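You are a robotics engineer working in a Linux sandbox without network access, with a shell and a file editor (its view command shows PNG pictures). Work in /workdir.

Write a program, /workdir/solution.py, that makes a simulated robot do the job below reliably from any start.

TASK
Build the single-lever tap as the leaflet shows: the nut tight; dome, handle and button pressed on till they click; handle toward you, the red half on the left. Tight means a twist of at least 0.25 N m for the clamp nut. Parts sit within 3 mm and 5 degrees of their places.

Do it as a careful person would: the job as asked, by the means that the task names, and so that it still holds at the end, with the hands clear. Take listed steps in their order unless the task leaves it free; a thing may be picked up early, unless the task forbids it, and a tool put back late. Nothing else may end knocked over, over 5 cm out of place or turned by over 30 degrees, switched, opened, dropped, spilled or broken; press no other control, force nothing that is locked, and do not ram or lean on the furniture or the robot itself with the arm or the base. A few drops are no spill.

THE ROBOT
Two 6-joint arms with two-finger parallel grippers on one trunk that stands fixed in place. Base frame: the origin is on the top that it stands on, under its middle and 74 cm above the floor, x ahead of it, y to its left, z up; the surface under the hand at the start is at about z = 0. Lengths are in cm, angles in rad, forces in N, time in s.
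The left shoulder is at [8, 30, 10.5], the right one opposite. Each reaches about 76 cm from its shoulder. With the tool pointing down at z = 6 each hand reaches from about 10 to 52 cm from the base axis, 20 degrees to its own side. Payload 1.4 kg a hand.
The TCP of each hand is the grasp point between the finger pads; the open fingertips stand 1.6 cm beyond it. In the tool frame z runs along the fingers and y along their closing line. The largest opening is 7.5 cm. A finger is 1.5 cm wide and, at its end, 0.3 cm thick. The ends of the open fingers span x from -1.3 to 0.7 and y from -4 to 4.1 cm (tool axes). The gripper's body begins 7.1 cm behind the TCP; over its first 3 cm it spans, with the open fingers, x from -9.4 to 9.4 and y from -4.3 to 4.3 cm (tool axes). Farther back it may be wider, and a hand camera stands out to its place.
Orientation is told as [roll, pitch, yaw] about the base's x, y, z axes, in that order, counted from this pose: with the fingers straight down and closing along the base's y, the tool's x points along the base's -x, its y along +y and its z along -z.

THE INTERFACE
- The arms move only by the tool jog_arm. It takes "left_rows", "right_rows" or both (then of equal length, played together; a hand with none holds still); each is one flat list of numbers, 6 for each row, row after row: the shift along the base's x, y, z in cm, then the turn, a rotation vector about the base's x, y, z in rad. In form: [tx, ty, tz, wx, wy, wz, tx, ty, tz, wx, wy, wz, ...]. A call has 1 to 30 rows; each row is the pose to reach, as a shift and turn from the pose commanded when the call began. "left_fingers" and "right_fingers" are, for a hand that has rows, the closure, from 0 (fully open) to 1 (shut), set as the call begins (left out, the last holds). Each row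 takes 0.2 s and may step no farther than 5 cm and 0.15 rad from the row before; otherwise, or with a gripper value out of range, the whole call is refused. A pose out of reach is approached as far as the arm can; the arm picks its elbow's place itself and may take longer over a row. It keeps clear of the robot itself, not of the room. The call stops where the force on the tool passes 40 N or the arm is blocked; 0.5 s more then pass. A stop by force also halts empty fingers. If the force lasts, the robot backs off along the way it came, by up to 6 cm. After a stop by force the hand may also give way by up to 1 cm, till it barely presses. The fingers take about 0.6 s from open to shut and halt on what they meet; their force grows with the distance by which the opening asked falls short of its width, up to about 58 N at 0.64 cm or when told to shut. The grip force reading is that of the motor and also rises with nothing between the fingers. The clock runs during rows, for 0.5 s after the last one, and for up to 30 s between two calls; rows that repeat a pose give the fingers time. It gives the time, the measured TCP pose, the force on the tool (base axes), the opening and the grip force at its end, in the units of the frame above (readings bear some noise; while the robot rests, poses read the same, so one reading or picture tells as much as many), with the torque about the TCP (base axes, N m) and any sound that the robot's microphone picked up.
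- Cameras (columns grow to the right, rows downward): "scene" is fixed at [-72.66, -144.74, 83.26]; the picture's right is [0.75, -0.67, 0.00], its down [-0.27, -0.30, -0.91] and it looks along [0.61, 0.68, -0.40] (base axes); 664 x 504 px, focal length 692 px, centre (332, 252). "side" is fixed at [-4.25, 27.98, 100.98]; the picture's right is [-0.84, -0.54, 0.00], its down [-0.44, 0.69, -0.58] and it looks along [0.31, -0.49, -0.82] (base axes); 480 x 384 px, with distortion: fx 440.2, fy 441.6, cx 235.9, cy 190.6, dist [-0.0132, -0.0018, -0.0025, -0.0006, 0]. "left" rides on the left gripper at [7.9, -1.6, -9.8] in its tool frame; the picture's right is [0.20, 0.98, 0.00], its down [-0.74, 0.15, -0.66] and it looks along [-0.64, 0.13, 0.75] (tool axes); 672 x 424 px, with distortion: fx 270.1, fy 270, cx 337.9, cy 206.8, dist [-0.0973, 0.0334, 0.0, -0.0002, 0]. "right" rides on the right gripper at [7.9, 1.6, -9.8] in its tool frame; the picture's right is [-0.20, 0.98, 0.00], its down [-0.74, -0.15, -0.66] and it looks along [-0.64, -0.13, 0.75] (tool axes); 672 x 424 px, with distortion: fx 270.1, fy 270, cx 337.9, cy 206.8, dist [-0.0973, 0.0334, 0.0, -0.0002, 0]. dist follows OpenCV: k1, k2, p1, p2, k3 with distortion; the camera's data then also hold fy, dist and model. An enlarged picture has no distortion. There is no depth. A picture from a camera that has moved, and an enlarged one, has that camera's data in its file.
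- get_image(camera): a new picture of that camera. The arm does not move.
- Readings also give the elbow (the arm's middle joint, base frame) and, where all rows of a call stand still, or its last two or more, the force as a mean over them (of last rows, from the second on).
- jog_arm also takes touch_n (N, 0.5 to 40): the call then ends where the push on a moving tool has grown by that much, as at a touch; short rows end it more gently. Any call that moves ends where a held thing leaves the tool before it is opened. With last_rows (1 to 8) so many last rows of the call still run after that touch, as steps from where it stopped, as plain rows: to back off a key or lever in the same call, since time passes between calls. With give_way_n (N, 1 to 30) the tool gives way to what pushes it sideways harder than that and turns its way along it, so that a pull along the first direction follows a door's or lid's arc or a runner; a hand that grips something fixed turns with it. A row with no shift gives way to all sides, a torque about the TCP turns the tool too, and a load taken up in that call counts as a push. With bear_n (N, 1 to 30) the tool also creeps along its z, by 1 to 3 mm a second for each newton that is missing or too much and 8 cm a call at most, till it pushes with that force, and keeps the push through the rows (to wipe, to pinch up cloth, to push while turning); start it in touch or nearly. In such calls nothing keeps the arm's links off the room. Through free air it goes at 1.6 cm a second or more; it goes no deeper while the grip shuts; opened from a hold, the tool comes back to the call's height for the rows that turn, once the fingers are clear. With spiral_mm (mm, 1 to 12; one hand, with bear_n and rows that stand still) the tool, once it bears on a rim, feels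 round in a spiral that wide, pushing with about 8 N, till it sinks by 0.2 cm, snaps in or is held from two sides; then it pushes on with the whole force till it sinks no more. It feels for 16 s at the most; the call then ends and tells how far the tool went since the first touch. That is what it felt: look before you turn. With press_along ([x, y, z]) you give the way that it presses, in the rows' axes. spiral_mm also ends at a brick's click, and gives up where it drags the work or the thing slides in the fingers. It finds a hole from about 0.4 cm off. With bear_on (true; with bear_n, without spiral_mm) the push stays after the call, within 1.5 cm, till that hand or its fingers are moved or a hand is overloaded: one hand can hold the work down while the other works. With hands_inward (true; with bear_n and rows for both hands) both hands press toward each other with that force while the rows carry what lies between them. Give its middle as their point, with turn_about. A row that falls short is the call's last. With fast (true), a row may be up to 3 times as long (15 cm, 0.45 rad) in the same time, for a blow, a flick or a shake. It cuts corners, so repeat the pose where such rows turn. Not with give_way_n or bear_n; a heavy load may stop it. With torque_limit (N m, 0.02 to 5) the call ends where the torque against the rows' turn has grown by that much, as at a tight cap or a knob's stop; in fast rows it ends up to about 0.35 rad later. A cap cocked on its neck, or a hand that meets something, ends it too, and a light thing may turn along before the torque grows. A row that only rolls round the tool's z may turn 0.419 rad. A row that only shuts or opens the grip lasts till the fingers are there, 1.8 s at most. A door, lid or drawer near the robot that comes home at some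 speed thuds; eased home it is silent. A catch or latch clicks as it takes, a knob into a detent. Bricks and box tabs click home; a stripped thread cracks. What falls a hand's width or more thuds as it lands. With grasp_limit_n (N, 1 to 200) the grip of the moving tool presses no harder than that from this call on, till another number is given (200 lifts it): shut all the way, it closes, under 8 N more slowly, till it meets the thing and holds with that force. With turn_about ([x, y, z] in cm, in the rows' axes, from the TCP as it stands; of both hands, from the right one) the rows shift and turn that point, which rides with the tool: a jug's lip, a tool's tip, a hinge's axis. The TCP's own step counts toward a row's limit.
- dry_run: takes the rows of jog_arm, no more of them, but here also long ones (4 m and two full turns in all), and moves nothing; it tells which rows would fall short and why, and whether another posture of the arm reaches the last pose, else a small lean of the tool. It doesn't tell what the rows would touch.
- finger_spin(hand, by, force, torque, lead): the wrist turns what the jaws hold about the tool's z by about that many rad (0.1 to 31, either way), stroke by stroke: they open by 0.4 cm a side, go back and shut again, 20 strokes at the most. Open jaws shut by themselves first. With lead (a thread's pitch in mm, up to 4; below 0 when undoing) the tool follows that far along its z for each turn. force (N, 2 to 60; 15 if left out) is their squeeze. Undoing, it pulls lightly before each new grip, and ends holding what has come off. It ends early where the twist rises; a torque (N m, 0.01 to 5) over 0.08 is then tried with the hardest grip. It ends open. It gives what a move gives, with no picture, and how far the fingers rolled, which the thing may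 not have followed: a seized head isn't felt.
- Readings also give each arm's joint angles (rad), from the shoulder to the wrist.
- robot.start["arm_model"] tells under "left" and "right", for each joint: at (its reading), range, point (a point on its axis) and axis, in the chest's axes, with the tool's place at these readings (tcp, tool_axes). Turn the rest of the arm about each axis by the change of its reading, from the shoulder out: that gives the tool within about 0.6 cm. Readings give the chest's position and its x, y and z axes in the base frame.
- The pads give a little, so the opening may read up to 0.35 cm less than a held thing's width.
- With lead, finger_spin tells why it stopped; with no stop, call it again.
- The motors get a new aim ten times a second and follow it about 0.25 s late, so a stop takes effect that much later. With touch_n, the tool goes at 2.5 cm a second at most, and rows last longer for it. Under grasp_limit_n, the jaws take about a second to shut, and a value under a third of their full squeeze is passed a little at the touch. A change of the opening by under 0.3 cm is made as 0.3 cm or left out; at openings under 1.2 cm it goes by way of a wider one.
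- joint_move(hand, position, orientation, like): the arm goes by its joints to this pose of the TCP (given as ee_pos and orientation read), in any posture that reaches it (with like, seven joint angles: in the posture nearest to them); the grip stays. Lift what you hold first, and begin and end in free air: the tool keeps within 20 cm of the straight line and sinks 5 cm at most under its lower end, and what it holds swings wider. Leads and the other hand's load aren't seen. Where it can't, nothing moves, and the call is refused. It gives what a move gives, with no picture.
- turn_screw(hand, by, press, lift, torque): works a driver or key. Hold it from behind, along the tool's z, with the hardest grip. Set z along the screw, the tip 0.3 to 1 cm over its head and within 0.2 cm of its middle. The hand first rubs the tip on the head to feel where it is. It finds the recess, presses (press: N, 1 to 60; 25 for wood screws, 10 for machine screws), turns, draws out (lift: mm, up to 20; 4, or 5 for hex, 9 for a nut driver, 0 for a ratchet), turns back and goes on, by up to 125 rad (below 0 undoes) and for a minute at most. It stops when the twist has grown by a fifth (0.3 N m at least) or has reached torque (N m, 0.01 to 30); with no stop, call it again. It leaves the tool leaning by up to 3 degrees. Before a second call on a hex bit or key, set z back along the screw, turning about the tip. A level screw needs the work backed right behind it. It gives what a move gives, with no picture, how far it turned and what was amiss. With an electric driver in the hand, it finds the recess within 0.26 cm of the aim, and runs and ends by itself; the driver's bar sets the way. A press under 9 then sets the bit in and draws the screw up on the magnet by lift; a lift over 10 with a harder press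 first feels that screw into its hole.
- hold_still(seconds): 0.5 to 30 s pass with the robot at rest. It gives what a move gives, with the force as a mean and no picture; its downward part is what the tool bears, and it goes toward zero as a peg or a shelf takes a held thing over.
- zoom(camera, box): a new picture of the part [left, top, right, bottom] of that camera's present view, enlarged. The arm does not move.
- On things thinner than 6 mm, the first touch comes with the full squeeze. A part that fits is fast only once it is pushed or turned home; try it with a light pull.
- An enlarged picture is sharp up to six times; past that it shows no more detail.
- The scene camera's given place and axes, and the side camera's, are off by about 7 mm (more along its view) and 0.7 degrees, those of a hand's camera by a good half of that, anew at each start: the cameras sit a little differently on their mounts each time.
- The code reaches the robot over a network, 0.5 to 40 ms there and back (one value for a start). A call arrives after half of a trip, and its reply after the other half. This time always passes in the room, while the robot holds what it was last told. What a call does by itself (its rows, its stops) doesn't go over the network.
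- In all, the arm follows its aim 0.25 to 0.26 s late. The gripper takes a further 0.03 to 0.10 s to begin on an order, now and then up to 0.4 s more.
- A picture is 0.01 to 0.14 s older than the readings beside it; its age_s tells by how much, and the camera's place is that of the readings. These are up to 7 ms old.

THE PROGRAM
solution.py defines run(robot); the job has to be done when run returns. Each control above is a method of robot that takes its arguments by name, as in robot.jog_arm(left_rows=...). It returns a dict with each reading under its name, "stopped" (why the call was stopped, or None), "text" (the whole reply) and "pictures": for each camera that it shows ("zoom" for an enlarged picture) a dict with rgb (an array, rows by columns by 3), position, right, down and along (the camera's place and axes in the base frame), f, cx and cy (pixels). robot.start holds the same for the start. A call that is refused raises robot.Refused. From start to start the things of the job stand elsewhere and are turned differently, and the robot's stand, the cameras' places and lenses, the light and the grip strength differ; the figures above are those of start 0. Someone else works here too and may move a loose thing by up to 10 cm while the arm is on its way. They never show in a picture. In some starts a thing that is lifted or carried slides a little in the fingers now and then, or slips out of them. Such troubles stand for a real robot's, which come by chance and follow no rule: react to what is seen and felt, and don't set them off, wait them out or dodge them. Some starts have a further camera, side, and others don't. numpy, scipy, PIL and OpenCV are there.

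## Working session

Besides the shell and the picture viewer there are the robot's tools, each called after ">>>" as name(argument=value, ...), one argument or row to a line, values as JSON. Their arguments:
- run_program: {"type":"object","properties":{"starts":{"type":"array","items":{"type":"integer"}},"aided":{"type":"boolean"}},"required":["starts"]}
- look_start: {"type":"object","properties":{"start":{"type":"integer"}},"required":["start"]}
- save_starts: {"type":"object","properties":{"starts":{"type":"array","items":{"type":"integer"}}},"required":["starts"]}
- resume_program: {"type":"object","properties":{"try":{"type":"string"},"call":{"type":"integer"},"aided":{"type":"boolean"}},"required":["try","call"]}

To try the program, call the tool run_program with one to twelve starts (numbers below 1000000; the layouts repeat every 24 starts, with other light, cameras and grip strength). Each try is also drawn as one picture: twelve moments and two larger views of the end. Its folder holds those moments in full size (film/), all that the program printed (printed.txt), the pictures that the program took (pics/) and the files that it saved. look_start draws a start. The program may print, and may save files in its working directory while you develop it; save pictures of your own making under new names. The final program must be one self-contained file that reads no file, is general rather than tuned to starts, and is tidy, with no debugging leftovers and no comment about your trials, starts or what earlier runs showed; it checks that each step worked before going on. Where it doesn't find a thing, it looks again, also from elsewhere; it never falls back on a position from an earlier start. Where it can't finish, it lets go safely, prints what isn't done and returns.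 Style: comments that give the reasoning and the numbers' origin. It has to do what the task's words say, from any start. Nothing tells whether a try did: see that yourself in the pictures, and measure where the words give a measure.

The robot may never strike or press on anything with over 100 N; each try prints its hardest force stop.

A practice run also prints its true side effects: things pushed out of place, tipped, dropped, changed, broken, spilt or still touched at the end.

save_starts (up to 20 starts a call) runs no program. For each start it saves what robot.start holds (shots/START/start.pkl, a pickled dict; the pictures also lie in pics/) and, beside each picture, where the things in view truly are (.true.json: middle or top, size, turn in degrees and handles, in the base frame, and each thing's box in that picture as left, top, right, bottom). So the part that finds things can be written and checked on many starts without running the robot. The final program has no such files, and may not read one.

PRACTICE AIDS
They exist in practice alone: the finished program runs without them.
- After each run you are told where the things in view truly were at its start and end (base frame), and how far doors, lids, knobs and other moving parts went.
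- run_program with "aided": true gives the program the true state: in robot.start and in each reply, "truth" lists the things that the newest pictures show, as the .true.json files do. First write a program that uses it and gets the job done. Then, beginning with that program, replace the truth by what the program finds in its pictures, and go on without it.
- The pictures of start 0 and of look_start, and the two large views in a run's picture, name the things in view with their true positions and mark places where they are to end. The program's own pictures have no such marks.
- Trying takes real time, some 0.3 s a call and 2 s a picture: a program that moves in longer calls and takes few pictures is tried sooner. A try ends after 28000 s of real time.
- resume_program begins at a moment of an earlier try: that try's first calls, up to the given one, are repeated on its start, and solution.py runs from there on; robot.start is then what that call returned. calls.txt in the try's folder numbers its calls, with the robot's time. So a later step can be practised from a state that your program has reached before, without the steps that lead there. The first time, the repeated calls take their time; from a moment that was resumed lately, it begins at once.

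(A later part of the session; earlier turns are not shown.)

```bash
cd /workdir && wc -l src/*.py && cat src/a_geom.py src/c_parts.py src/e_space.py
```

```text
  169 src/a_geom.py
  121 src/b_mesh.py
  105 src/c_parts.py
  237 src/d_vision.py
  123 src/e_space.py
  226 src/f_arm.py
  208 src/g_cell.py
  249 src/h_plan.py
  260 src/i_find.py
  243 src/j_survey.py
 1941 total
import functools
import itertools
import math

import cv2
import numpy as np
from scipy.spatial import cKDTree
from scipy.spatial.transform import Rotation

UP = np.array([0.0, 0.0, 1.0])
# Tool axes with the fingers straight down, as the robot's description gives them.
TOOL_DOWN = np.diag([-1.0, 1.0, -1.0])


# ---------------------------------------------------------------- rigid poses
def rot(v):
    return Rotation.from_rotvec(v).as_matrix()


def rotvec(R):
    return Rotation.from_matrix(R).as_rotvec()


def pose(R=None, p=(0, 0, 0)):
    T = np.eye(4)
    if R is not None:
        T[:3, :3] = R
    T[:3, 3] = p
    return T


def flat_pose(x, y, z=0.0, yaw=0.0):
    return pose(rot([0, 0, yaw]), (x, y, z))


def inv(T):
    return pose(T[:3, :3].T, -T[:3, :3].T @ T[:3, 3])


def apply(T, P):
    return np.asarray(P, float) @ T[:3, :3].T + T[:3, 3]


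def shifted(T, d):
    return pose(T[:3, :3], T[:3, 3] + d)


def unit(v):
    v = np.asarray(v, float)
    return v / (np.linalg.norm(v, axis=-1, keepdims=True) + 1e-12)


def norm(v):
    return float(np.linalg.norm(v))


def wrap(a):
    return (a + math.pi) % (2 * math.pi) - math.pi


def yaw_of(T):
    return math.atan2(T[1, 0] - T[0, 1], T[0, 0] + T[1, 1])


def tool_pose(p, yaw=0.0, lean=0.0):
    """Fingers down, then leant by `lean` so that they point along the heading `yaw`."""
    return pose(rot([0, 0, yaw]) @ rot([0, -lean, 0]) @ TOOL_DOWN, p)


def blend(A, B, t):
    return nudged(A, t * gap(B, A))


def gap(A, B):
    """The shift and the turn that lead from pose B to pose A."""
    return np.r_[A[:3, 3] - B[:3, 3], rotvec(A[:3, :3] @ B[:3, :3].T)]


def nudged(T, d):
    return pose(rot(d[3:]) @ T[:3, :3], T[:3, 3] + d[:3])


def tilt_of(T):
    return math.acos(np.clip(T[2, 2], -1, 1))


# ----------------------------------------------------------------- kinematics
class Kinematics:
    """Closed-form kinematics of one arm, with lengths taken from robot.start["arm_model"].

    Joints: base turn, shoulder, elbow, wrist pitch, wrist swing, roll. The last two axes
    meet in a point that stays in the arm's upright plane, which gives the closed form.
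    """
    JOINTS = [0, 1, 3, 4, 5, 6]

    def __init__(self, model, chest):
        at = np.array(model["at"])[self.JOINTS]
        pts = np.array(model["point"])[self.JOINTS] + chest
        axes = unit(np.array(model["axis"])[self.JOINTS])
        self.limits = np.array(model["range"])[self.JOINTS]
        tool = pose(Rotation.from_matrix(np.array(model["tool_axes"]).T).as_matrix(), np.add(model["tcp"], chest))
        self.base = pts[0, :2]
        self.sign = float(np.sign(axes[0, 2]))
        self.shoulder = np.array([norm(pts[1, :2] - self.base), pts[1, 2]])
        self.upper, self.fore = norm(pts[2] - pts[1]), norm(pts[3] - pts[2])
        fore = pts[3] - pts[2]
        self.fore_bend = at[1] + at[2] - math.atan2(norm(fore[:2]), fore[2])
        wrist = pts[5] + axes[5] * ((pts[4] - pts[5]) @ axes[5])
        self.link = norm(wrist - pts[3])
        self.wrist_in_tool = apply(inv(tool), wrist)

    def chain(self, q):
        """For joint angles (..., 6): the tool's pose, and the places of shoulder, elbow, wrist
        pitch, wrist centre and the swing motor's far end."""
        q0, q1, q2, q3, q4, q5 = np.moveaxis(np.asarray(q, float), -1, 0)[..., None]
        heading, swing, roll = self.sign * q0, self.sign * (math.pi / 2 - q4), self.sign * q5
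        out = np.concatenate([np.cos(heading), np.sin(heading), 0 * heading], -1)

        def ray(angle):
            return np.sin(angle) * out + np.cos(angle) * UP
        shoulder = np.append(self.base, self.shoulder[1]) + self.shoulder[0] * out
        elbow = shoulder + self.upper * ray(q1)
        wrist = elbow + self.fore * ray(q1 + q2 - self.fore_bend)
        link, x0 = ray(q1 + q2 + q3), ray(q1 + q2 + q3 + math.pi / 2)
        centre = wrist + self.link * link
        z = np.cos(swing) * link + np.sin(swing) * np.cross(UP, out)
        x = np.cos(roll) * x0 + np.sin(roll) * np.cross(z, x0)
        T = np.zeros(z.shape[:-1] + (4, 4))
        T[..., :3, :3] = np.stack([x, np.cross(z, x), z], -1)
        T[..., :3, 3], T[..., 3, 3] = centre - T[..., :3, :3] @ self.wrist_in_tool, 1
        return T, np.stack([shoulder, elbow, wrist, centre, centre - 7 * x0], -2)

    def forward(self, q):
        return self.chain(q)[0]

    def jacobian(self, q):
        """Shift (cm) and turn of the tool for each radian of each joint."""
        T = self.forward(q + 1e-5 * np.eye(7, 6))
        return np.array([gap(A, T[6]) for A in T[:6]]).T / 1e-5

    def weight_torques(self, q):
        """What the arm's own weight (kg, rough figures for an arm of this size) asks of each joint."""
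        T, points = self.chain(q + 1e-5 * np.eye(7, 6))
        energy = 0.0981 * (points[:, :4, 2] @ [0.65, 1.15, 0.7, 0.65] + 0.7 * (T[:, 2] @ [-3, 0, -9, 1]))
        return (energy[6] - energy[:6]) / 1e-5

    def inverse(self, T):
        """Elbow-up joint angles for poses (..., 4, 4), and their least distance from a limit."""
        R, s = T[..., :3, :3], self.sign
        w = T[..., :3, 3] + R @ self.wrist_in_tool
        d = w[..., :2] - self.base
        heading = np.arctan2(d[..., 1], d[..., 0])
        out = np.stack([np.cos(heading), np.sin(heading), 0 * heading], -1)
        side = np.stack([-np.sin(heading), np.cos(heading), 0 * heading], -1)
        z = R[..., :, 2]
        swing = np.arcsin(np.clip((z * side).sum(-1), -1, 1))
        pitch = np.arctan2((z * out).sum(-1), z[..., 2]) % (2 * math.pi)
        r = np.hypot(d[..., 0], d[..., 1]) - self.link * np.sin(pitch) - self.shoulder[0]
        h = w[..., 2] - self.link * np.cos(pitch) - self.shoulder[1]
        c = (r * r + h * h - self.upper ** 2 - self.fore ** 2) / (2 * self.upper * self.fore)
        bend = np.arccos(np.clip(c, -1, 1))
        q1 = np.arctan2(r, h) - np.arctan2(self.fore * np.sin(bend), self.upper + self.fore * np.cos(bend))
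        q2 = bend + self.fore_bend
        x0 = np.cos(pitch)[..., None] * out - np.sin(pitch)[..., None] * UP
        roll = np.arctan2((R[..., :, 0] * np.cross(z, x0)).sum(-1), (R[..., :, 0] * x0).sum(-1))
        q = np.stack([s * heading, q1, q2, pitch - q1 - q2, math.pi / 2 - s * swing, s * roll], -1)
        margin = np.minimum(q - self.limits[:, 0], self.limits[:, 1] - q).min(-1)
        # A stretched elbow is a limit too: there the tool can't be moved outward.
        return q, np.minimum(margin, np.where(c < 1, bend - 0.3, 0.7 - c))
# ---------------------------------------------------------------- the things
# All sizes are measured from enlarged pictures of the parts. Each part has its origin in the
# middle of its underside, z up, and x toward the front of the finished tap.
BOARD_TOP, BODY_TOP, BODY_FLOOR = 1.8, 10.3, 8.0
SPOUT_PATH = [(2.3, 2.35), (3.0, 2.35), (4.0, 2.36), (15.05, 7.85), (15.46, 7.96), (15.89, 7.94),
              (16.28, 7.77), (16.59, 7.47), (16.78, 7.1), (17.18, 5.71)]
LEVER = pose(rot([0, -0.222, 0]), (0, 0, 1.14))
# The leaflet is an A3 sheet that leans back on a stand.
SHEET = pose(rot([0, -0.47, 0]), (0, 0, 0.1))


def shoulder(r, z, width, height, n):
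    return [(r - width + width * math.cos(a), z - height + height * math.sin(a))
            for a in np.linspace(0, math.pi / 2, n)]


def pieces_of(kind, n):
    """The pieces of one thing, with n sides to a circle."""
    if kind == "base ring":
        return [washer(2.15, 2.9, 1.1, 0.085, 0.055, CHROME, n)]
    if kind == "glide ring":
        return [washer(2.15, 2.765, 0.41, 0.08, 0.05, WHITE, n)]
    if kind == "spout":
        return [washer(2.17, 2.75, 4.76, 0.1, 0.05, CHROME, n), pipe(SPOUT_PATH, 1.05, CHROME, n // 2)]
    if kind == "cartridge":
        return [lathe([(0, 0), (1.74, 0), (1.74, 3.4), (1.2, 3.4), (1.2, 4.6), (0, 4.6)],
                      [BLUE, BLUE, BLUE, WHITE, WHITE], n),
                block((-0.45, -0.45, 4.4), (0.45, 0.45, 6.0), WHITE, 0.05),
                block((1.6, -0.25, 0.2), (2.01, 0.25, 3.27), YELLOW)]
    if kind == "nut":
        return [lathe([(2.1, 0), (2.37, 0), (2.37, 2.545), (2.315, 2.6), (1.278, 2.6), (1.278, 2.2),
                       (2.1, 2.2), (2.1, 0)], BRASS, n)]
    if kind == "dome":
        return [lathe([(2.45, 0), (2.75, 0)] + shoulder(2.75, 3.63, 0.78, 0.78, 5)
                      + [(1.35, 3.63), (1.35, 3.2), (2.45, 2.9), (2.45, 0)], CHROME, n)]
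    if kind == "handle":
        return [lathe([(0, 0.1), (2.25, 0.1)] + shoulder(2.25, 1.98, 0.29, 0.29, 4)
                      + [(0.4, 1.98), (0.4, 2.45), (0.29, 2.56), (0, 2.56)], CHROME, n),
                moved(rounded_bar(1.5, 8.62, 0.8, 0.3, CHROME), LEVER)]
    if kind == "button":
        # Seen from the front (+x), the left is -y.
        halves = np.where(np.arange(n) < n // 2, BLUE, RED)
        return [lathe([(0, 0), (1, 0), (1, 0.9), (0.9, 1), (0, 1)], np.tile(halves, (4, 1)), n)]
    if kind == "tap":
        profile = [(0, 1.3), (2.1, 1.3), (2.1, BOARD_TOP), (2.1, 3.9), (2.1, 4.1), (2.1, 7.31), (2.1, 7.51),
                   (2.1, BODY_TOP - 0.075), (2.025, BODY_TOP), (1.88, BODY_TOP), (1.79, BODY_TOP - 0.09),
                   (1.79, BODY_FLOOR), (0, BODY_FLOOR)]
        return [lathe(profile, [HIDDEN, WOOD, BRASS, BLACK, BRASS, BLACK] + [BRASS] * 5 + [HIDDEN], n),
                block((-5.5, -7, 0), (5.5, 7, BOARD_TOP), WOOD, 0.1)]
    if kind == "peg board":
        return [block((-4, -4.5, 0), (18, 4.5, 1.2), WOOD), lathe([(0, 1), (1.9, 1), (1.9, 5.8), (0, 5.8)], WOOD, n)]
    if kind == "ribbed board":
        return [block((-8.5, -3.5, 0), (8.5, 3.5, 0.8), WOOD)] + [
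            block((x - 0.4, -3.3, 0.5), (x + 0.4, 3.3, 1.6), WOOD) for x in (-5.7, -3.3, 3.3, 5.7)]
    if kind == "leaflet":
        frames = [((-0.1, y - 0.03, 1), (0.01, y + 0.03, 27)) for y in range(-20, 21, 10)]
        frames += [((-0.1, -20, z - 0.03), (0.01, 20, z + 0.03)) for z in np.linspace(1, 27, 4)]
        return [moved(block(lo, hi, PAPER), SHEET) for lo, hi in [((-0.3, -21, 0), (0, 21, 29.7)), *frames]]
    raise KeyError(kind)


_shapes = {}


def shape_of(kind, n=48):
    if (kind, n) not in _shapes:
        _shapes[kind, n] = Shape(*pieces_of(kind, n))
    return _shapes[kind, n]


# ------------------------------------------------------------ the robot's bulk
# A finger's sections from the tip back, in tool axes: z, x from and to, inner and outer face.
# They are fitted to the fingers' outlines in the hand cameras.
FINGER = [(1.6, -0.36, 0.58, 0.02, 0.27), (1.35, -0.62, 0.65, 0.0, 0.3), (0.0, -1.82, 0.65, 0.01, 0.54),
          (-1.2, -2.89, 0.67, 0.08, 0.75), (-2.6, -4.16, 0.7, 0.17, 1.31), (-4.0, -5.42, 0.71, 0.25, 1.89),
          (-5.4, -7.5, 0.6, 0.32, 2.56), (-6.8, -9.4, 0.6, 0.32, 2.6)]
TIP = FINGER[0][0]


def finger(opening, side, grow=0.0, count=len(FINGER)):
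    rings = []
    for k, (z, x0, x1, inner, outer) in enumerate(FINGER[:count]):
        y0, y1 = sorted((side * (opening / 2 + inner - grow), side * (opening / 2 + outer + grow)))
        z += grow * (k == 0)
        rings.insert(0, np.array([(x0 - grow, y0, z), (x1 + grow, y0, z), (x1 + grow, y1, z), (x0 - grow, y1, z)]))
    ends = [r.mean(0) + 1e-3 * (r - r.mean(0)) for r in (rings[0], rings[-1])]
    return loft([ends[0]] + rings + [ends[1]], [HIDDEN] + [BLACK] * count)


def rod(a, b, radius, n=8):
    z = unit(np.subtract(b, a))
    x = unit(np.cross(z, [0.3, 0.5, 0.8]))
    length = norm(np.subtract(b, a))
    return moved(lathe([(0, 0), (radius, 0), (radius, length), (0, length)], BLACK, n),
                 pose(np.stack([x, np.cross(z, x), z], 1), a))


def hand_pieces(opening, grow=0.0):
    return [finger(opening, 1, grow), finger(opening, -1, grow),
            block((-9.4 - grow, -6.2 - grow, -8.0), (1.6 + grow, 6.2 + grow, -6.5), BLACK),
            rod((-4.4, 0, -9), (-4.4, 0, -20), 3.0 + grow)]


# The camera mast between the arms: foot, then the pole that leans back.
MAST = [((0, 0, 0), (0, 0, 9), 4.8), ((0, 0, 9), (-16, 0, 55), 2.2), ((-16, 0, 55), (-14, 0, 80), 2.2)]
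# ----------------------------------------------------------------- free space
# A solid is (pose, half sizes, whether it is round about its z, radius of a skin round it).
def cuboid(lo, hi, T=np.eye(4)):
    return T @ pose(p=np.add(lo, hi) / 2), np.subtract(hi, lo) / 2, False, 0.0


def drum(r, z0, z1):
    return pose(p=(0, 0, (z0 + z1) / 2)), np.array([r, 1e3, (z1 - z0) / 2]), True, 0.0


def capsule(a, b, r):
    z = unit(np.subtract(b, a))
    x = unit(np.cross(z, [0.3, 0.5, 0.8]))
    T = pose(np.stack([x, np.cross(z, x), z], 1), np.add(a, b) / 2)
    return T, np.array([0, 0, norm(np.subtract(b, a)) / 2]), False, r


TUBE = [(x, 0, z) for x, z in (SPOUT_PATH[k] for k in (1, 2, 3, 6, 9))]
SOLIDS = {
    "base ring": [drum(2.9, 0, 1.1)],
    "glide ring": [drum(2.76, 0, 0.4)],
    "spout": [drum(2.75, 0, 4.76)] + [capsule(a, b, 1.05) for a, b in zip(TUBE, TUBE[1:])],
    "cartridge": [drum(1.75, 0, 3.4), drum(1.2, 0, 4.6), drum(0.64, 0, 6.0),
                  cuboid((1.6, -0.25, 0.2), (2.01, 0.25, 3.27))],
    "nut": [drum(2.37, 0, 2.6)],
    "dome": [drum(2.75, 0, 3.63)],
    "handle": [drum(2.25, 0, 1.98), drum(0.4, 0, 2.56), cuboid((1.5, -0.8, -0.3), (8.62, 0.8, 0.3), LEVER)],
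    "button": [drum(1, 0, 1)],
    "tap": [cuboid((-5.5, -7, 0), (5.5, 7, BOARD_TOP)), cuboid((-1.3, -9.4, 0), (1.3, 9.4, 0.6)),
            drum(2.1, 0, BODY_TOP)],
    "peg board": [cuboid((-4, -4.5, 0), (18, 4.5, 1.2)), drum(1.9, 0, 5.8)],
    "ribbed board": [cuboid((-8.5, -3.5, 0), (8.5, 3.5, 0.8))]
    + [cuboid((x - 0.4, -3.3, 0), (x + 0.4, 3.3, 1.6)) for x in (-5.7, -3.3, 3.3, 5.7)],
    # The sheet with 1 cm to spare, and the stand behind it.
    "leaflet": [cuboid((-3, -22, 0), (1, 22, 30.7), SHEET), cuboid((-20, -22, 0), (-6, 22, 13))],
}


def solids_at(kind, T):
    return [(T @ A, *rest) for A, *rest in SOLIDS[kind]]


class Space:
    """Distances from balls (x, y, z, radius) to a set of solids."""

    def __init__(self, solids):
        poses, half, self.round, skin = (np.array(column) for column in zip(*solids))
        self.axes, self.places = poses[:, :3, :3].astype(np.float32), poses[:, :3, 3].astype(np.float32)
        self.half, self.skin = half.astype(np.float32), skin.astype(np.float32)

    def distance(self, P):
        flat, best = P.reshape(-1, 3).astype(np.float32), np.inf
        for axes, place, half, is_round, skin in zip(self.axes, self.places, self.half, self.round, self.skin):
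            x, y, z = np.abs(axes.T @ (flat - place).T)
            x, y, z = (np.sqrt(x * x + y * y) if is_round else x) - half[0], y - half[1], z - half[2]
            outside = np.sqrt(np.maximum(x, 0) ** 2 + np.maximum(y, 0) ** 2 + np.maximum(z, 0) ** 2)
            best = np.minimum(best, outside + np.minimum(np.maximum(np.maximum(x, y), z), 0) - skin)
        return best.reshape(P.shape[:-1])

    def clearance(self, balls):
        return (self.distance(balls[..., :3]) - balls[..., 3]).min(-1)


def finger_balls(opening):
    """Balls that fill the fingers; they grow toward the palm, where the hand's place is less sure."""
    table, balls = np.array(FINGER[::-1]), []
    for z in (1.45, 0.9, 0.2, -0.7, -1.8, -3.2, -4.8):
        x0, x1, inner, outer = (np.interp(z, table[:, 0], table[:, k]) for k in (1, 2, 3, 4))
        r, spare = (outer - inner) / 2, 0.08 * (1.45 - z)
        for x in np.linspace(x0 + r, x1 - r, int((x1 - x0) / (0.45 + 1.5 * r)) + 2):
            balls += [(x, side * (opening / 2 + inner + r + spare), z, r + spare) for side in (1, -1)]
    return np.array(balls)


# Palm, gripper motor, camera bracket and camera, from the robot's description and its pictures.
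PALM_BALLS = np.array([(x, y, -8.7, 1.9) for x in (-7.8, -5.2, -2.7, -0.2) for y in (-4.2, -1.4, 1.4, 4.2)]
                      + [(-4.4, 0, -12.5, 3.6), (4.3, 0, -11.8, 1.6), (8.6, -1.3, -10.6, 2.3), (8.6, 1.3, -10.6, 2.3)])


def hand_balls(opening):
    return np.concatenate([finger_balls(opening), PALM_BALLS])


def part_balls(kind, T):
    points = apply(T, shape_of(kind, 12).vertices)
    if kind in ("spout", "handle"):
        points = np.concatenate([points[::3], apply(T, shape_of(kind, 12).surface_points(1.6)[0])])
    _, first = np.unique(np.round(points / 1.2), axis=0, return_index=True)
    return np.c_[points[first], np.full(len(first), 0.1)]


def carried(T, balls):
    """Balls given in tool axes, for tool poses (..., 4, 4)."""
    P = balls[:, :3] @ np.swapaxes(T[..., :3, :3], -1, -2) + T[..., None, :3, 3]
    return np.concatenate([P, np.broadcast_to(balls[:, 3:], P.shape[:-1] + (1,))], -1)


def link_balls(points):
    """Balls along an arm's links, from the points of Kinematics.chain."""
    rows = [(0, 1, 0.35, 4.5), (0, 1, 0.7, 4.5), (1, 2, 0, 5.2), (1, 2, 0.25, 4.8), (1, 2, 0.5, 4.3),
            (1, 2, 0.75, 4.3), (2, 3, 0, 4.8), (3, 4, 0, 4.2), (3, 4, 0.7, 3.8)]
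    a, b, t, r = (np.array(column) for column in zip(*rows))
    P = points[..., a, :] * (1 - t[:, None]) + points[..., b, :] * t[:, None]
    return np.concatenate([P, np.broadcast_to(r[:, None], P.shape[:-1] + (1,))], -1)


def arm_rods(kin, q):
    """Rods (from, to, radius) round an arm's links, its wrist motors and its hand camera."""
    T, (shoulder, elbow, wrist, centre, motor) = kin.chain(q)
    return [(np.append(kin.base, 0), shoulder, 4.5), (shoulder, elbow, 4.0), (elbow, wrist, 4.5),
            (wrist, centre, 3.5), (centre, motor, 3.3), (apply(T, (-2, 0, -13)), apply(T, (8.8, 0, -10.6)), 1.0),
            (apply(T, (8.8, -1.7, -10.8)), apply(T, (8.8, 1.7, -10.8)), 1.8)]


def own_clearance(kin, points, balls):
    """How far balls (..., n, 4) stay from the arm's own foot and upper arm."""
    foot = np.broadcast_to(np.append(kin.base, 0), points[..., 0, :].shape)
    best = np.inf
    for a, b, r in ((foot, points[..., 0, :], 5.0), (points[..., 0, :], points[..., 1, :], 3.5)):
        d, to = (b - a)[..., None, :], balls[..., :3] - a[..., None, :]
        t = np.clip((to * d).sum(-1, keepdims=True) / (d * d).sum(-1, keepdims=True), 0, 1)
        best = np.minimum(best, (np.linalg.norm(to - t * d, axis=-1) - r - balls[..., 3]).min(-1))
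    return best
```

```bash
cd /workdir && cat src/f_arm.py src/g_cell.py
```

```text
# -------------------------------------------------------------------- the arms
class Setback(Exception):
    """A step went wrong in a way that a fresh look and another try may mend."""


# The motors act as springs (N m a radian): their readings against the force, on pressing the table.
STIFFNESS = np.array([80.0, 80.0, 80.0, 10.0, 10.0, 10.0])
# A tremor of about twice each joint's friction (rad) lets the joints come to rest on their aim.
TREMOR = np.array([0.011, 0.012, 0.012, 0.02, 0.014, 0.016])
FULL_OPENING = 7.5


class Calibration:
    """A Kalman filter for how far each hand truly lies from its readings, and for the tap's place.

    For each arm: 6 joint offsets, 4 sags under its own weight, a lasting error of the camera's
    mount (6) and an error that holds only near the present posture (6).
    """
    SIZE = 22
    LOCAL = np.array([0.07] * 3 + [0.004] * 3)

    def __init__(self):
        self.x = np.r_[np.tile(np.r_[np.zeros(6), 1e-3, 1.5e-3, 8e-3, 7e-3, np.zeros(12)], 2), 0, 0, 0]
        deviation = np.r_[0.012, [0.02] * 5, 1e-3, 1.5e-3, 7e-3, 5e-3, [0.07] * 3, [0.006] * 3, self.LOCAL]
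        self.P = np.diag(np.r_[deviation, deviation, 1, 1, 1] ** 2)

    def tap_pose(self, x=None):
        px, py, yaw = (self.x if x is None else x)[-3:]
        return flat_pose(px, py, 0, yaw)

    def set_tap(self, arm, T):
        """Enters the tap where an arm sees it, so that its place shares that arm's errors."""
        share = -self.sensitivity(arm, T, False)[[0, 1, 5], :-3]
        self.x[-3:] = T[0, 3], T[1, 3], yaw_of(T)
        self.P[-3:, :-3] = share @ self.P[:-3, :-3]
        self.P[:-3, -3:] = self.P[-3:, :-3].T
        self.P[-3:, -3:] = self.P[-3:, :-3] @ share.T + np.diag([0.3, 0.3, 0.02]) ** 2

    def fade(self, arm, moved):
        """The local error is forgotten as the joints move on; any move may take up some play."""
        keep, part = 0.85 * math.exp(-moved / 0.4), slice(arm.offset + 16, arm.offset + 22)
        self.x[part] *= keep
        self.P[part] *= keep
        self.P[:, part] *= keep
        self.P[part, part] += np.diag(self.LOCAL ** 2) * (1 - keep ** 2)

    def sensitivity(self, arm, T, on_tap):
        """How the pose that a thing at T seems to have changes with each number of the filter."""
        q, J = arm.read_angles(), np.zeros((6, len(self.x)))
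        now, in_tap = arm.true_pose(q), inv(self.tap_pose()) @ T
        for k in [*range(arm.offset, arm.offset + self.SIZE), *((-3, -2, -1) if on_tap else ())]:
            x = self.x.copy()
            x[k] += 1e-6
            J[:, k] = gap(now @ inv(arm.true_pose(q, x)) @ (self.tap_pose(x) @ in_tap if on_tap else T), T) / 1e-6
        return J

    def update(self, J, S, seen, covariance):
        """Takes in a fit that began with covariance S, moved by `seen` and ended with `covariance`."""
        gain = self.P @ J.T @ np.linalg.inv(S)
        self.x += gain @ seen
        self.P -= gain @ (S - covariance) @ gain.T
        self.P = (self.P + self.P.T) / 2


class Arm:
    """One arm. Its methods take and give true poses; the calibration turns them into commands."""

    def __init__(self, cell, name):
        self.cell, self.name, start = cell, name, cell.robot.start
        self.side = 1 if name == "left" else -1
        self.offset = Calibration.SIZE * (name == "right")
        self.kin = Kinematics(start["arm_model"][name], np.array(start["chest position"]))
        self.lens = start["pictures"][name]
        self.aim = self.read_pose()
        self.held, self.in_hand = None, None
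        # The camera's place in tool axes as described; fit_mount corrects it.
        s = self.side
        axes = np.array([[0.203 * s, 0.979, 0], [-0.738, 0.153 * s, -0.657], [-0.643, 0.133 * s, 0.754]])
        self.mount = pose(Rotation.from_matrix(axes.T).as_matrix(), (7.9, -1.63 * s, -9.77))

    # ---- readings
    def reading(self, key):
        return self.cell.readings[f"{self.name}_{key}"]

    def read_pose(self):
        return pose(Rotation.from_euler("xyz", self.reading("orientation")).as_matrix() @ TOOL_DOWN,
                    self.reading("ee_pos"))

    def read_angles(self):
        return self.kin.inverse(self.read_pose())[0]

    @property
    def opening(self):
        return self.reading("opening")

    def errors(self, q, x=None):
        """The joints' offsets at this posture, and the error left in tool axes."""
        x = (self.cell.calibration.x if x is None else x)[self.offset:self.offset + Calibration.SIZE]
        return x[:6] + np.r_[0, x[6:10], 0] * self.kin.weight_torques(q), nudged(np.eye(4), x[10:16] + x[16:22])

    def true_pose(self, q=None, x=None):
        q = self.read_angles() if q is None else q
        offsets, rest = self.errors(q, x)
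        return self.kin.forward(q + offsets) @ rest

    def angles(self, T, force=0.0):
        """The joint command that brings the tool truly to T, and presses straight down there."""
        offsets, rest = self.errors(self.kin.inverse(T)[0])
        q = self.kin.inverse(T @ inv(rest))[0] - offsets
        if force:
            # The push acts along the axis of the held part, or else through the tool point.
            lever = np.zeros(3) if self.held is None else T[:3, :3] @ self.in_hand[:3, 3] / 100
            J = self.kin.jacobian(q)
            q = q + (J[:3].T @ (-force * UP) / 100 + J[3:].T @ np.cross(lever, -force * UP)) / STIFFNESS
        return q

    def wrench(self):
        """The force (N) and torque (N m) that the tool exerts, by how far the joints are wound up."""
        q = self.read_angles()
        J = self.kin.jacobian(q) / np.array([[100, 100, 100, 1, 1, 1]]).T
        return np.linalg.solve(J.T, STIFFNESS * (self.kin.inverse(self.aim)[0] - q))

    # ---- moves
    def run(self, commands, **options):
        """Plays joint commands as rows; gives the reason of a stop, or None."""
        limits = self.kin.limits
        poses, before = [self.aim], self.read_angles()
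        for T in self.kin.forward(np.clip(commands, limits[:, 0] + 0.005, limits[:, 1] - 0.005)):
            last, d = poses[-1], gap(T, poses[-1])
            count = math.ceil(max(norm(d[:3]) / 4.8, norm(d[3:]) / 0.14, 1e-9))
            poses += [nudged(last, d * k / count) for k in range(1, count + 1)]
        poses, stopped = poses[1:], None
        if "fingers" in options:
            options[f"{self.name}_fingers"] = options.pop("fingers")
        while poses and not stopped:
            now, poses = poses[:30], poses[30:]
            rows = np.concatenate([gap(T, self.aim) for T in now]).tolist()
            stopped = self.cell.call("jog_arm", **{f"{self.name}_rows": rows}, **options)["stopped"]
            self.aim = self.read_pose() if stopped else now[-1]
        self.cell.calibration.fade(self, norm(self.read_angles() - before))
        return stopped

    def tremor(self, q, strengths):
        """Joint offsets that swap their sign each row, combined so that the tool point hardly moves."""
        signs = np.array(list(itertools.product((1, -1), repeat=6))) * TREMOR
        quiet = signs[np.linalg.norm(signs @ self.kin.jacobian(q)[:3].T, axis=1).argmin()]
        return np.outer(np.array(strengths) * (-1) ** np.arange(len(strengths)), quiet)

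    def line_commands(self, T, speed):
        start = self.true_pose(self.kin.inverse(self.aim)[0])
        d = gap(T, start)
        # 0.2 s a row; a turn counts as the way of a point 15 cm off.
        count = math.ceil(max(norm(d[:3]), 15 * norm(d[3:])) / (0.2 * speed) + 0.5)
        return [self.angles(nudged(start, d * t)) for t in eased(count)]

    def line(self, T, speed=6.0, **options):
        return self.run(self.line_commands(T, speed), **options)

    def settle(self, T, tolerance=0.06, speed=6.0):
        """Goes straight to T through free air and comes to rest there in spite of friction."""
        for attempt in range(3):
            q = self.angles(T)
            fading = q + self.tremor(q, np.linspace(1, 0, 10))
            stopped = self.run([*self.line_commands(T, speed)[:-1], *fading])
            if stopped:
                raise Setback(stopped)
            d = gap(self.true_pose(), T)
            if norm(d[:3]) < tolerance and norm(d[3:]) < tolerance / 10:
                return
            if attempt and norm(d[:3]) > 1.0:
                raise Setback("the hand doesn't get to its place")
            # What is left after a tremor is load, not friction: take it into the aim.
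            self.aim = self.read_pose()

    def set_opening(self, opening, **options):
        q = self.kin.inverse(self.aim)[0]
        self.run([q] * 3, fingers=float(np.clip(1 - opening / 7.55, 0, 1)), **options)

    # ---- pictures
    def look(self, at=None, radius=None):
        """A picture of the hand's camera: all of it, or enlarged round a ball at `at`."""
        T = self.true_pose()
        if at is None:
            picture = self.cell.call("get_image", camera=self.name)["pictures"][self.name]
        else:
            box = zoom_box(self.lens, apply(inv(T @ self.mount), at), radius)
            picture = self.cell.call("zoom", camera=self.name, box=box)["pictures"]["zoom"]
        view = View(picture, T @ self.mount)
        other = self.cell.other(self)
        rods = MAST + arm_rods(other.kin, other.read_angles())
        robot = Shape(*(rod(a, b, r + 1) for a, b, r in rods),
                      *(moved(piece, other.true_pose()) for piece in hand_pieces(other.opening, 1)))
        view.blockers = [(Shape(*hand_pieces(self.opening, 0.12)), inv(self.mount)), (robot, inv(view.T))]
        return view

    def fit_mount(self, picture):
        """Finds where the camera sits on this start from the fingers that it sees; gives the score."""
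        view = View(picture, self.mount)
        fingers = Shape(*(finger(self.opening, side, count=6) for side in (1, -1)))
        fingers.creased[:] = False
        best = Fit(np.eye(4))
        for depth in (0, -0.4, 0.4, -0.8, 0.8):
            T = best_slide(view, fingers, pose(p=depth * self.mount[:3, 2]), 20).T
            fit = refine([view], fingers, T, spread(0.35, 0.004), (6, 4, 3, 2, 2), prior=np.eye(4))
            best = max(best, fit, key=lambda f: f.score)
        if best.score > 0.6:
            self.mount = inv(best.T) @ self.mount
        return best.score


def eased(count):
    """Shares of a way for `count` rows, with a gentle start and end."""
    pace = np.minimum(np.minimum(np.arange(1, count + 1), np.arange(count, 0, -1)) / 2.5, 1)
    return np.cumsum(pace) / pace.sum()


def zoom_box(lens, C, radius):
    """The part of a camera's picture that holds a ball at C (camera axes); six times is its limit."""
    height, width = lens["rgb"].shape[:2]
    x = C[:2] / max(C[2], 1.0)
    k1, k2 = (0, 0) if lens.get("dist") is None else lens["dist"][:2]
    r2 = min(x @ x, 1.5)
    uv = np.array([lens["cx"], lens["cy"]]) + lens["f"] * x * (1 + k1 * r2 + k2 * r2 * r2)
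    half = np.clip(lens["f"] * radius / max(C[2], 1.0), height / 12, height / 2 - 1) * np.array([width / height, 1])
    uv = np.clip(uv, half, (width, height) - half)
    return np.r_[uv - half, uv + half].tolist()
# ------------------------------------------------------------- the workplace
CLAMPED = spread(0.005, 0.0005)


class Thing:
    """Something on the table. T is its pose when last seen, `quality` how well that is borne out, and
    `blur` by how many cm it may be off. `refuted` lists where a close look didn't find it."""
    # Right fits in enlarged pictures score about 0.7 to 0.95, wrong ones up to 0.6.
    SURE = 0.68

    def __init__(self, kind):
        self.kind, self.T, self.quality, self.blur, self.refuted = kind, None, 0.0, math.inf, []

    @property
    def sure(self):
        return self.quality >= self.SURE


class Cell:
    """The robot and what it knows of its surroundings."""

    def __init__(self, robot):
        self.robot, self.readings = robot, robot.start
        self.calibration = Calibration()
        self.arms = [Arm(self, name) for name in ("left", "right")]
        self.things = [Thing(kind) for kind in [*SOLIDS, "glide ring"] if kind != "tap"]
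        self.leaflet = next(thing for thing in self.things if thing.kind == "leaflet")
        self.tap_found = False
        self.walls, self.clicks, self.chance = [], 0, np.random.default_rng(0)
        self.stack = {}  # the parts that are on the tap, with their poses in its axes

    def call(self, name, **arguments):
        try:
            reply = getattr(self.robot, name)(**arguments)
        except self.robot.Refused as refusal:
            raise Setback(f"{name} was refused: {refusal}") from None
        if "left_ee_pos" in reply:
            self.readings = reply
        heard = [line for line in reply["text"].splitlines() if line.startswith("heard")]
        self.clicks += any("snap" in line or "click" in line for line in heard)
        return reply

    @property
    def tap(self):
        return self.calibration.tap_pose()

    def other(self, arm):
        return self.arms[arm is self.arms[0]]

    def pose_of(self, thing):
        return self.tap @ self.stack[thing] if thing in self.stack else thing.T

    def loose(self, but=None):
        taken = [but, *(arm.held for arm in self.arms), *self.stack]
        return [thing for thing in self.things if thing.T is not None and thing not in taken]

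    def standing(self, but=None):
        """(kind, pose) of all that stands on the table."""
        fitted = [(thing.kind, self.tap @ T) for thing, T in self.stack.items() if thing is not but]
        return [("tap", self.tap)] * self.tap_found + fitted + [(thing.kind, thing.T) for thing in self.loose(but)]

    def space(self, arm=None, but=None, other_at=None):
        """What an arm must keep clear of, the other arm included: where it is, or at the angles `other_at`."""
        solids = [s for kind, T in self.standing(but) for s in solids_at(kind, T)] + self.walls
        rods = list(MAST)
        if arm:
            other = self.other(arm)
            q = other.read_angles() if other_at is None else other_at
            rods += arm_rods(other.kin, q)
            solids.append(cuboid((-10.5, -7.5, -10), (2.5, 7.5, 2.6), other.true_pose(q)))
        return Space(solids + [capsule(a, b, r + 1.5) for a, b, r in rods])

    def tap_shapes(self, but=None):
        """The tap as far as it is built: one shape for all that is round its axis or fixed, and the
        (shape, pose) of tube, stem and lever, which may swivel and so tell nothing of its place."""
        parts = [(pieces_of(thing.kind, 48), T) for thing, T in self.stack.items() if thing is not but]
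        return (Shape(*pieces_of("tap", 48), *(moved(pieces[0], T) for pieces, T in parts)),
                [(Shape(*pieces[1:]), self.tap @ T) for pieces, T in parts if pieces[1:]])

    # ---- measuring with a hand's camera
    def doubt(self, arm, T, freedom, on_tap=False):
        """Covariance of where a thing at T may seem to be: the arm's errors and its own freedom."""
        J = self.calibration.sensitivity(arm, T, on_tap)
        return J @ self.calibration.P @ J.T + freedom

    def learn(self, arm, view, fit, freedom, on_tap=False):
        """Corrects the calibration by the fit of a standing thing; gives its pose in the new frame."""
        in_camera, tap = inv(view.T) @ fit.T, self.tap
        J = self.calibration.sensitivity(arm, fit.prior, on_tap)
        self.calibration.update(J, J @ self.calibration.P @ J.T + freedom, gap(fit.T, fit.prior), fit.covariance)
        # Loose things were placed by pictures that held the tap too, so they keep their places beside it.
        for thing in self.loose():
            thing.T = self.tap @ inv(tap) @ thing.T
        view.T = arm.true_pose() @ arm.mount
        return view.T @ in_camera

    def measure_tap(self, arm, view, but=None):
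        shape, others = self.tap_shapes(but)
        others += [(shape_of(arm.held.kind), arm.true_pose() @ arm.in_hand)] if arm.held else []
        others += [(shape_of(but.kind), self.tap @ self.stack[but])] if but else []
        fit = search(view, shape, [self.tap], self.doubt(arm, self.tap, CLAMPED, True), others)
        if fit.score < 0.5 or fit.count < 40 or fit.surprise > 40:
            return None
        self.learn(arm, view, fit, CLAMPED, True)
        return fit

    def measure_held(self, arm, view, doubt=1.0):
        """Fits the held part. Between the pads it can shift, and turn about their closing line."""
        tool, kind = arm.true_pose(), arm.held.kind
        T = tool @ arm.in_hand
        in_tool = np.diag((doubt * np.array([0.3, 0.06, 0.3, 0.02, 0.07, 0.03])) ** 2)
        to_world = np.kron(np.eye(2), tool[:3, :3])
        to_world[:3, 3:] = np.cross(tool[:3, :3].T, T[:3, 3] - apply(tool, (0, 0, 1))).T
        covariance = to_world @ in_tool @ to_world.T + spread(0.02, 0.003, 0.03, T[:3, 2])
        fit = search(view, shape_of(kind), [T], covariance)
        if fit.score < 0.5 or fit.count < 40:
            return None
        arm.in_hand = inv(tool) @ fit.T
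        return fit


# ------------------------------------------------------------ ways for an arm
def room(arm, q, balls, space):
    """The least gap between the arm at joint angles (..., 6) and anything else."""
    T, points = arm.kin.chain(q)
    hand = carried(T, balls)
    every = np.concatenate([hand, link_balls(points)], -2)
    # The table's height is known better than the place of any thing, hence the 0.25 cm.
    table = (every[..., 2] - every[..., 3]).min(-1) + 0.25
    return np.minimum(np.minimum(space.clearance(every), table), own_clearance(arm.kin, points, hand))


def arm_balls(arm):
    balls = hand_balls(arm.opening)
    return balls if arm.held is None else np.concatenate([balls, part_balls(arm.held.kind, arm.in_hand)])


def tucked(arm, heading):
    """Joint angles with the hand drawn in high over the arm's foot; the heading counts toward the other arm."""
    q = arm.kin.inverse(tool_pose((arm.kin.base[0] + 17, arm.kin.base[1], 22), 0, 0.3))[0]
    return np.r_[heading, q[1:]]


def path_through(arm, corners, pace):
    """Joint angles along a broken line, `pace` cm apart as measured at the tool and the wrist."""
    fine = np.concatenate([np.linspace(a, b, 12, endpoint=False) for a, b in zip(corners, corners[1:])]
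                          + [[corners[-1]]])
    T, points = arm.kin.chain(fine)
    steps = np.maximum.reduce([np.linalg.norm(np.diff(T[:, :3, 3], axis=0), axis=1),
                               np.linalg.norm(np.diff(points[:, 3], axis=0), axis=1),
                               25 * np.abs(np.diff(fine, axis=0)).max(1)])
    way = np.r_[0, np.cumsum(steps + 1e-9)]
    at = way[-1] * eased(math.ceil(way[-1] / pace) + 3)
    return np.stack([np.interp(at, way, fine[:, j]) for j in range(6)], 1), way[-1]


def find_way(arm, goal):
    """Corners of a way in joint space to the angles `goal`: straight, or over raised and drawn-in postures."""
    start, space, balls = arm.read_angles(), arm.cell.space(arm), arm_balls(arm)
    ends = room(arm, np.array([start, goal]), balls, space)

    def via(q, rise, draw):
        q = q - rise * np.eye(6)[1]
        return np.clip(q + draw * (np.r_[tucked(arm, q[0])[:5], q[5]] - q), *arm.kin.limits.T)

    def cost(corners):
        path, length = path_through(arm, corners, 2.0)
        gaps = room(arm, path, balls, space)
        if gaps.min() < min(0.6, ends.min() - 0.05):
            return math.inf
        # The soft arm trails and cuts corners by up to 2 cm, so narrower places count against a way.
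        return length + 6 * (np.maximum(3.0 - gaps, 0) ** 2).sum()

    ways = [[start, goal]] + [[start, via(start, rise, draw), via(goal, rise, draw), goal]
                              for rise in (0.1, 0.22, 0.4, 0.65) for draw in (0, 0.5, 1)]
    ways += [[start, via(start, rise, 0), via(start, rise, 1), via(goal, rise, 1), via(goal, rise, 0), goal]
             for rise in (0.15, 0.4)]
    costs = [cost(way) for way in ways]
    chance = arm.cell.chance
    while min(costs) == math.inf and len(ways) < 400:
        middle = [via(q + chance.normal(0, 0.25, 6), *chance.uniform(0, (0.7, 1))) for q in (start, goal)]
        ways.append([start, *middle, goal])
        costs.append(cost(ways[-1]))
    if min(costs) == math.inf:
        raise Setback("no free way for the arm")
    return ways[int(np.argmin(costs))]


def travel(arm, goal, **options):
    """Moves through free air to a true tool pose, or to joint angles."""
    goal = arm.angles(goal) if np.ndim(goal) == 2 else goal
    corners = [arm.kin.inverse(arm.aim)[0], *find_way(arm, goal)[1:]]
    # 3.2 cm a row is 16 cm a second.
    stopped = arm.run(path_through(arm, corners, 3.2)[0], **options)
    if stopped:
        raise Setback(stopped)


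def parked(arm):
    """Joint angles with an arm drawn in and turned away from the middle, as far as there is room."""
    candidates = np.array([tucked(arm, a) for a in (-1.1, -0.8, -0.5, -0.2, -1.4, 0, 0.3, 0.6)])
    return candidates[np.minimum(room(arm, candidates, hand_balls(FULL_OPENING), arm.cell.space()), 4).argmax()]


def park(arm):
    goal = parked(arm)
    if np.abs(goal - arm.read_angles()).max() > 0.1:
        travel(arm, goal)
```

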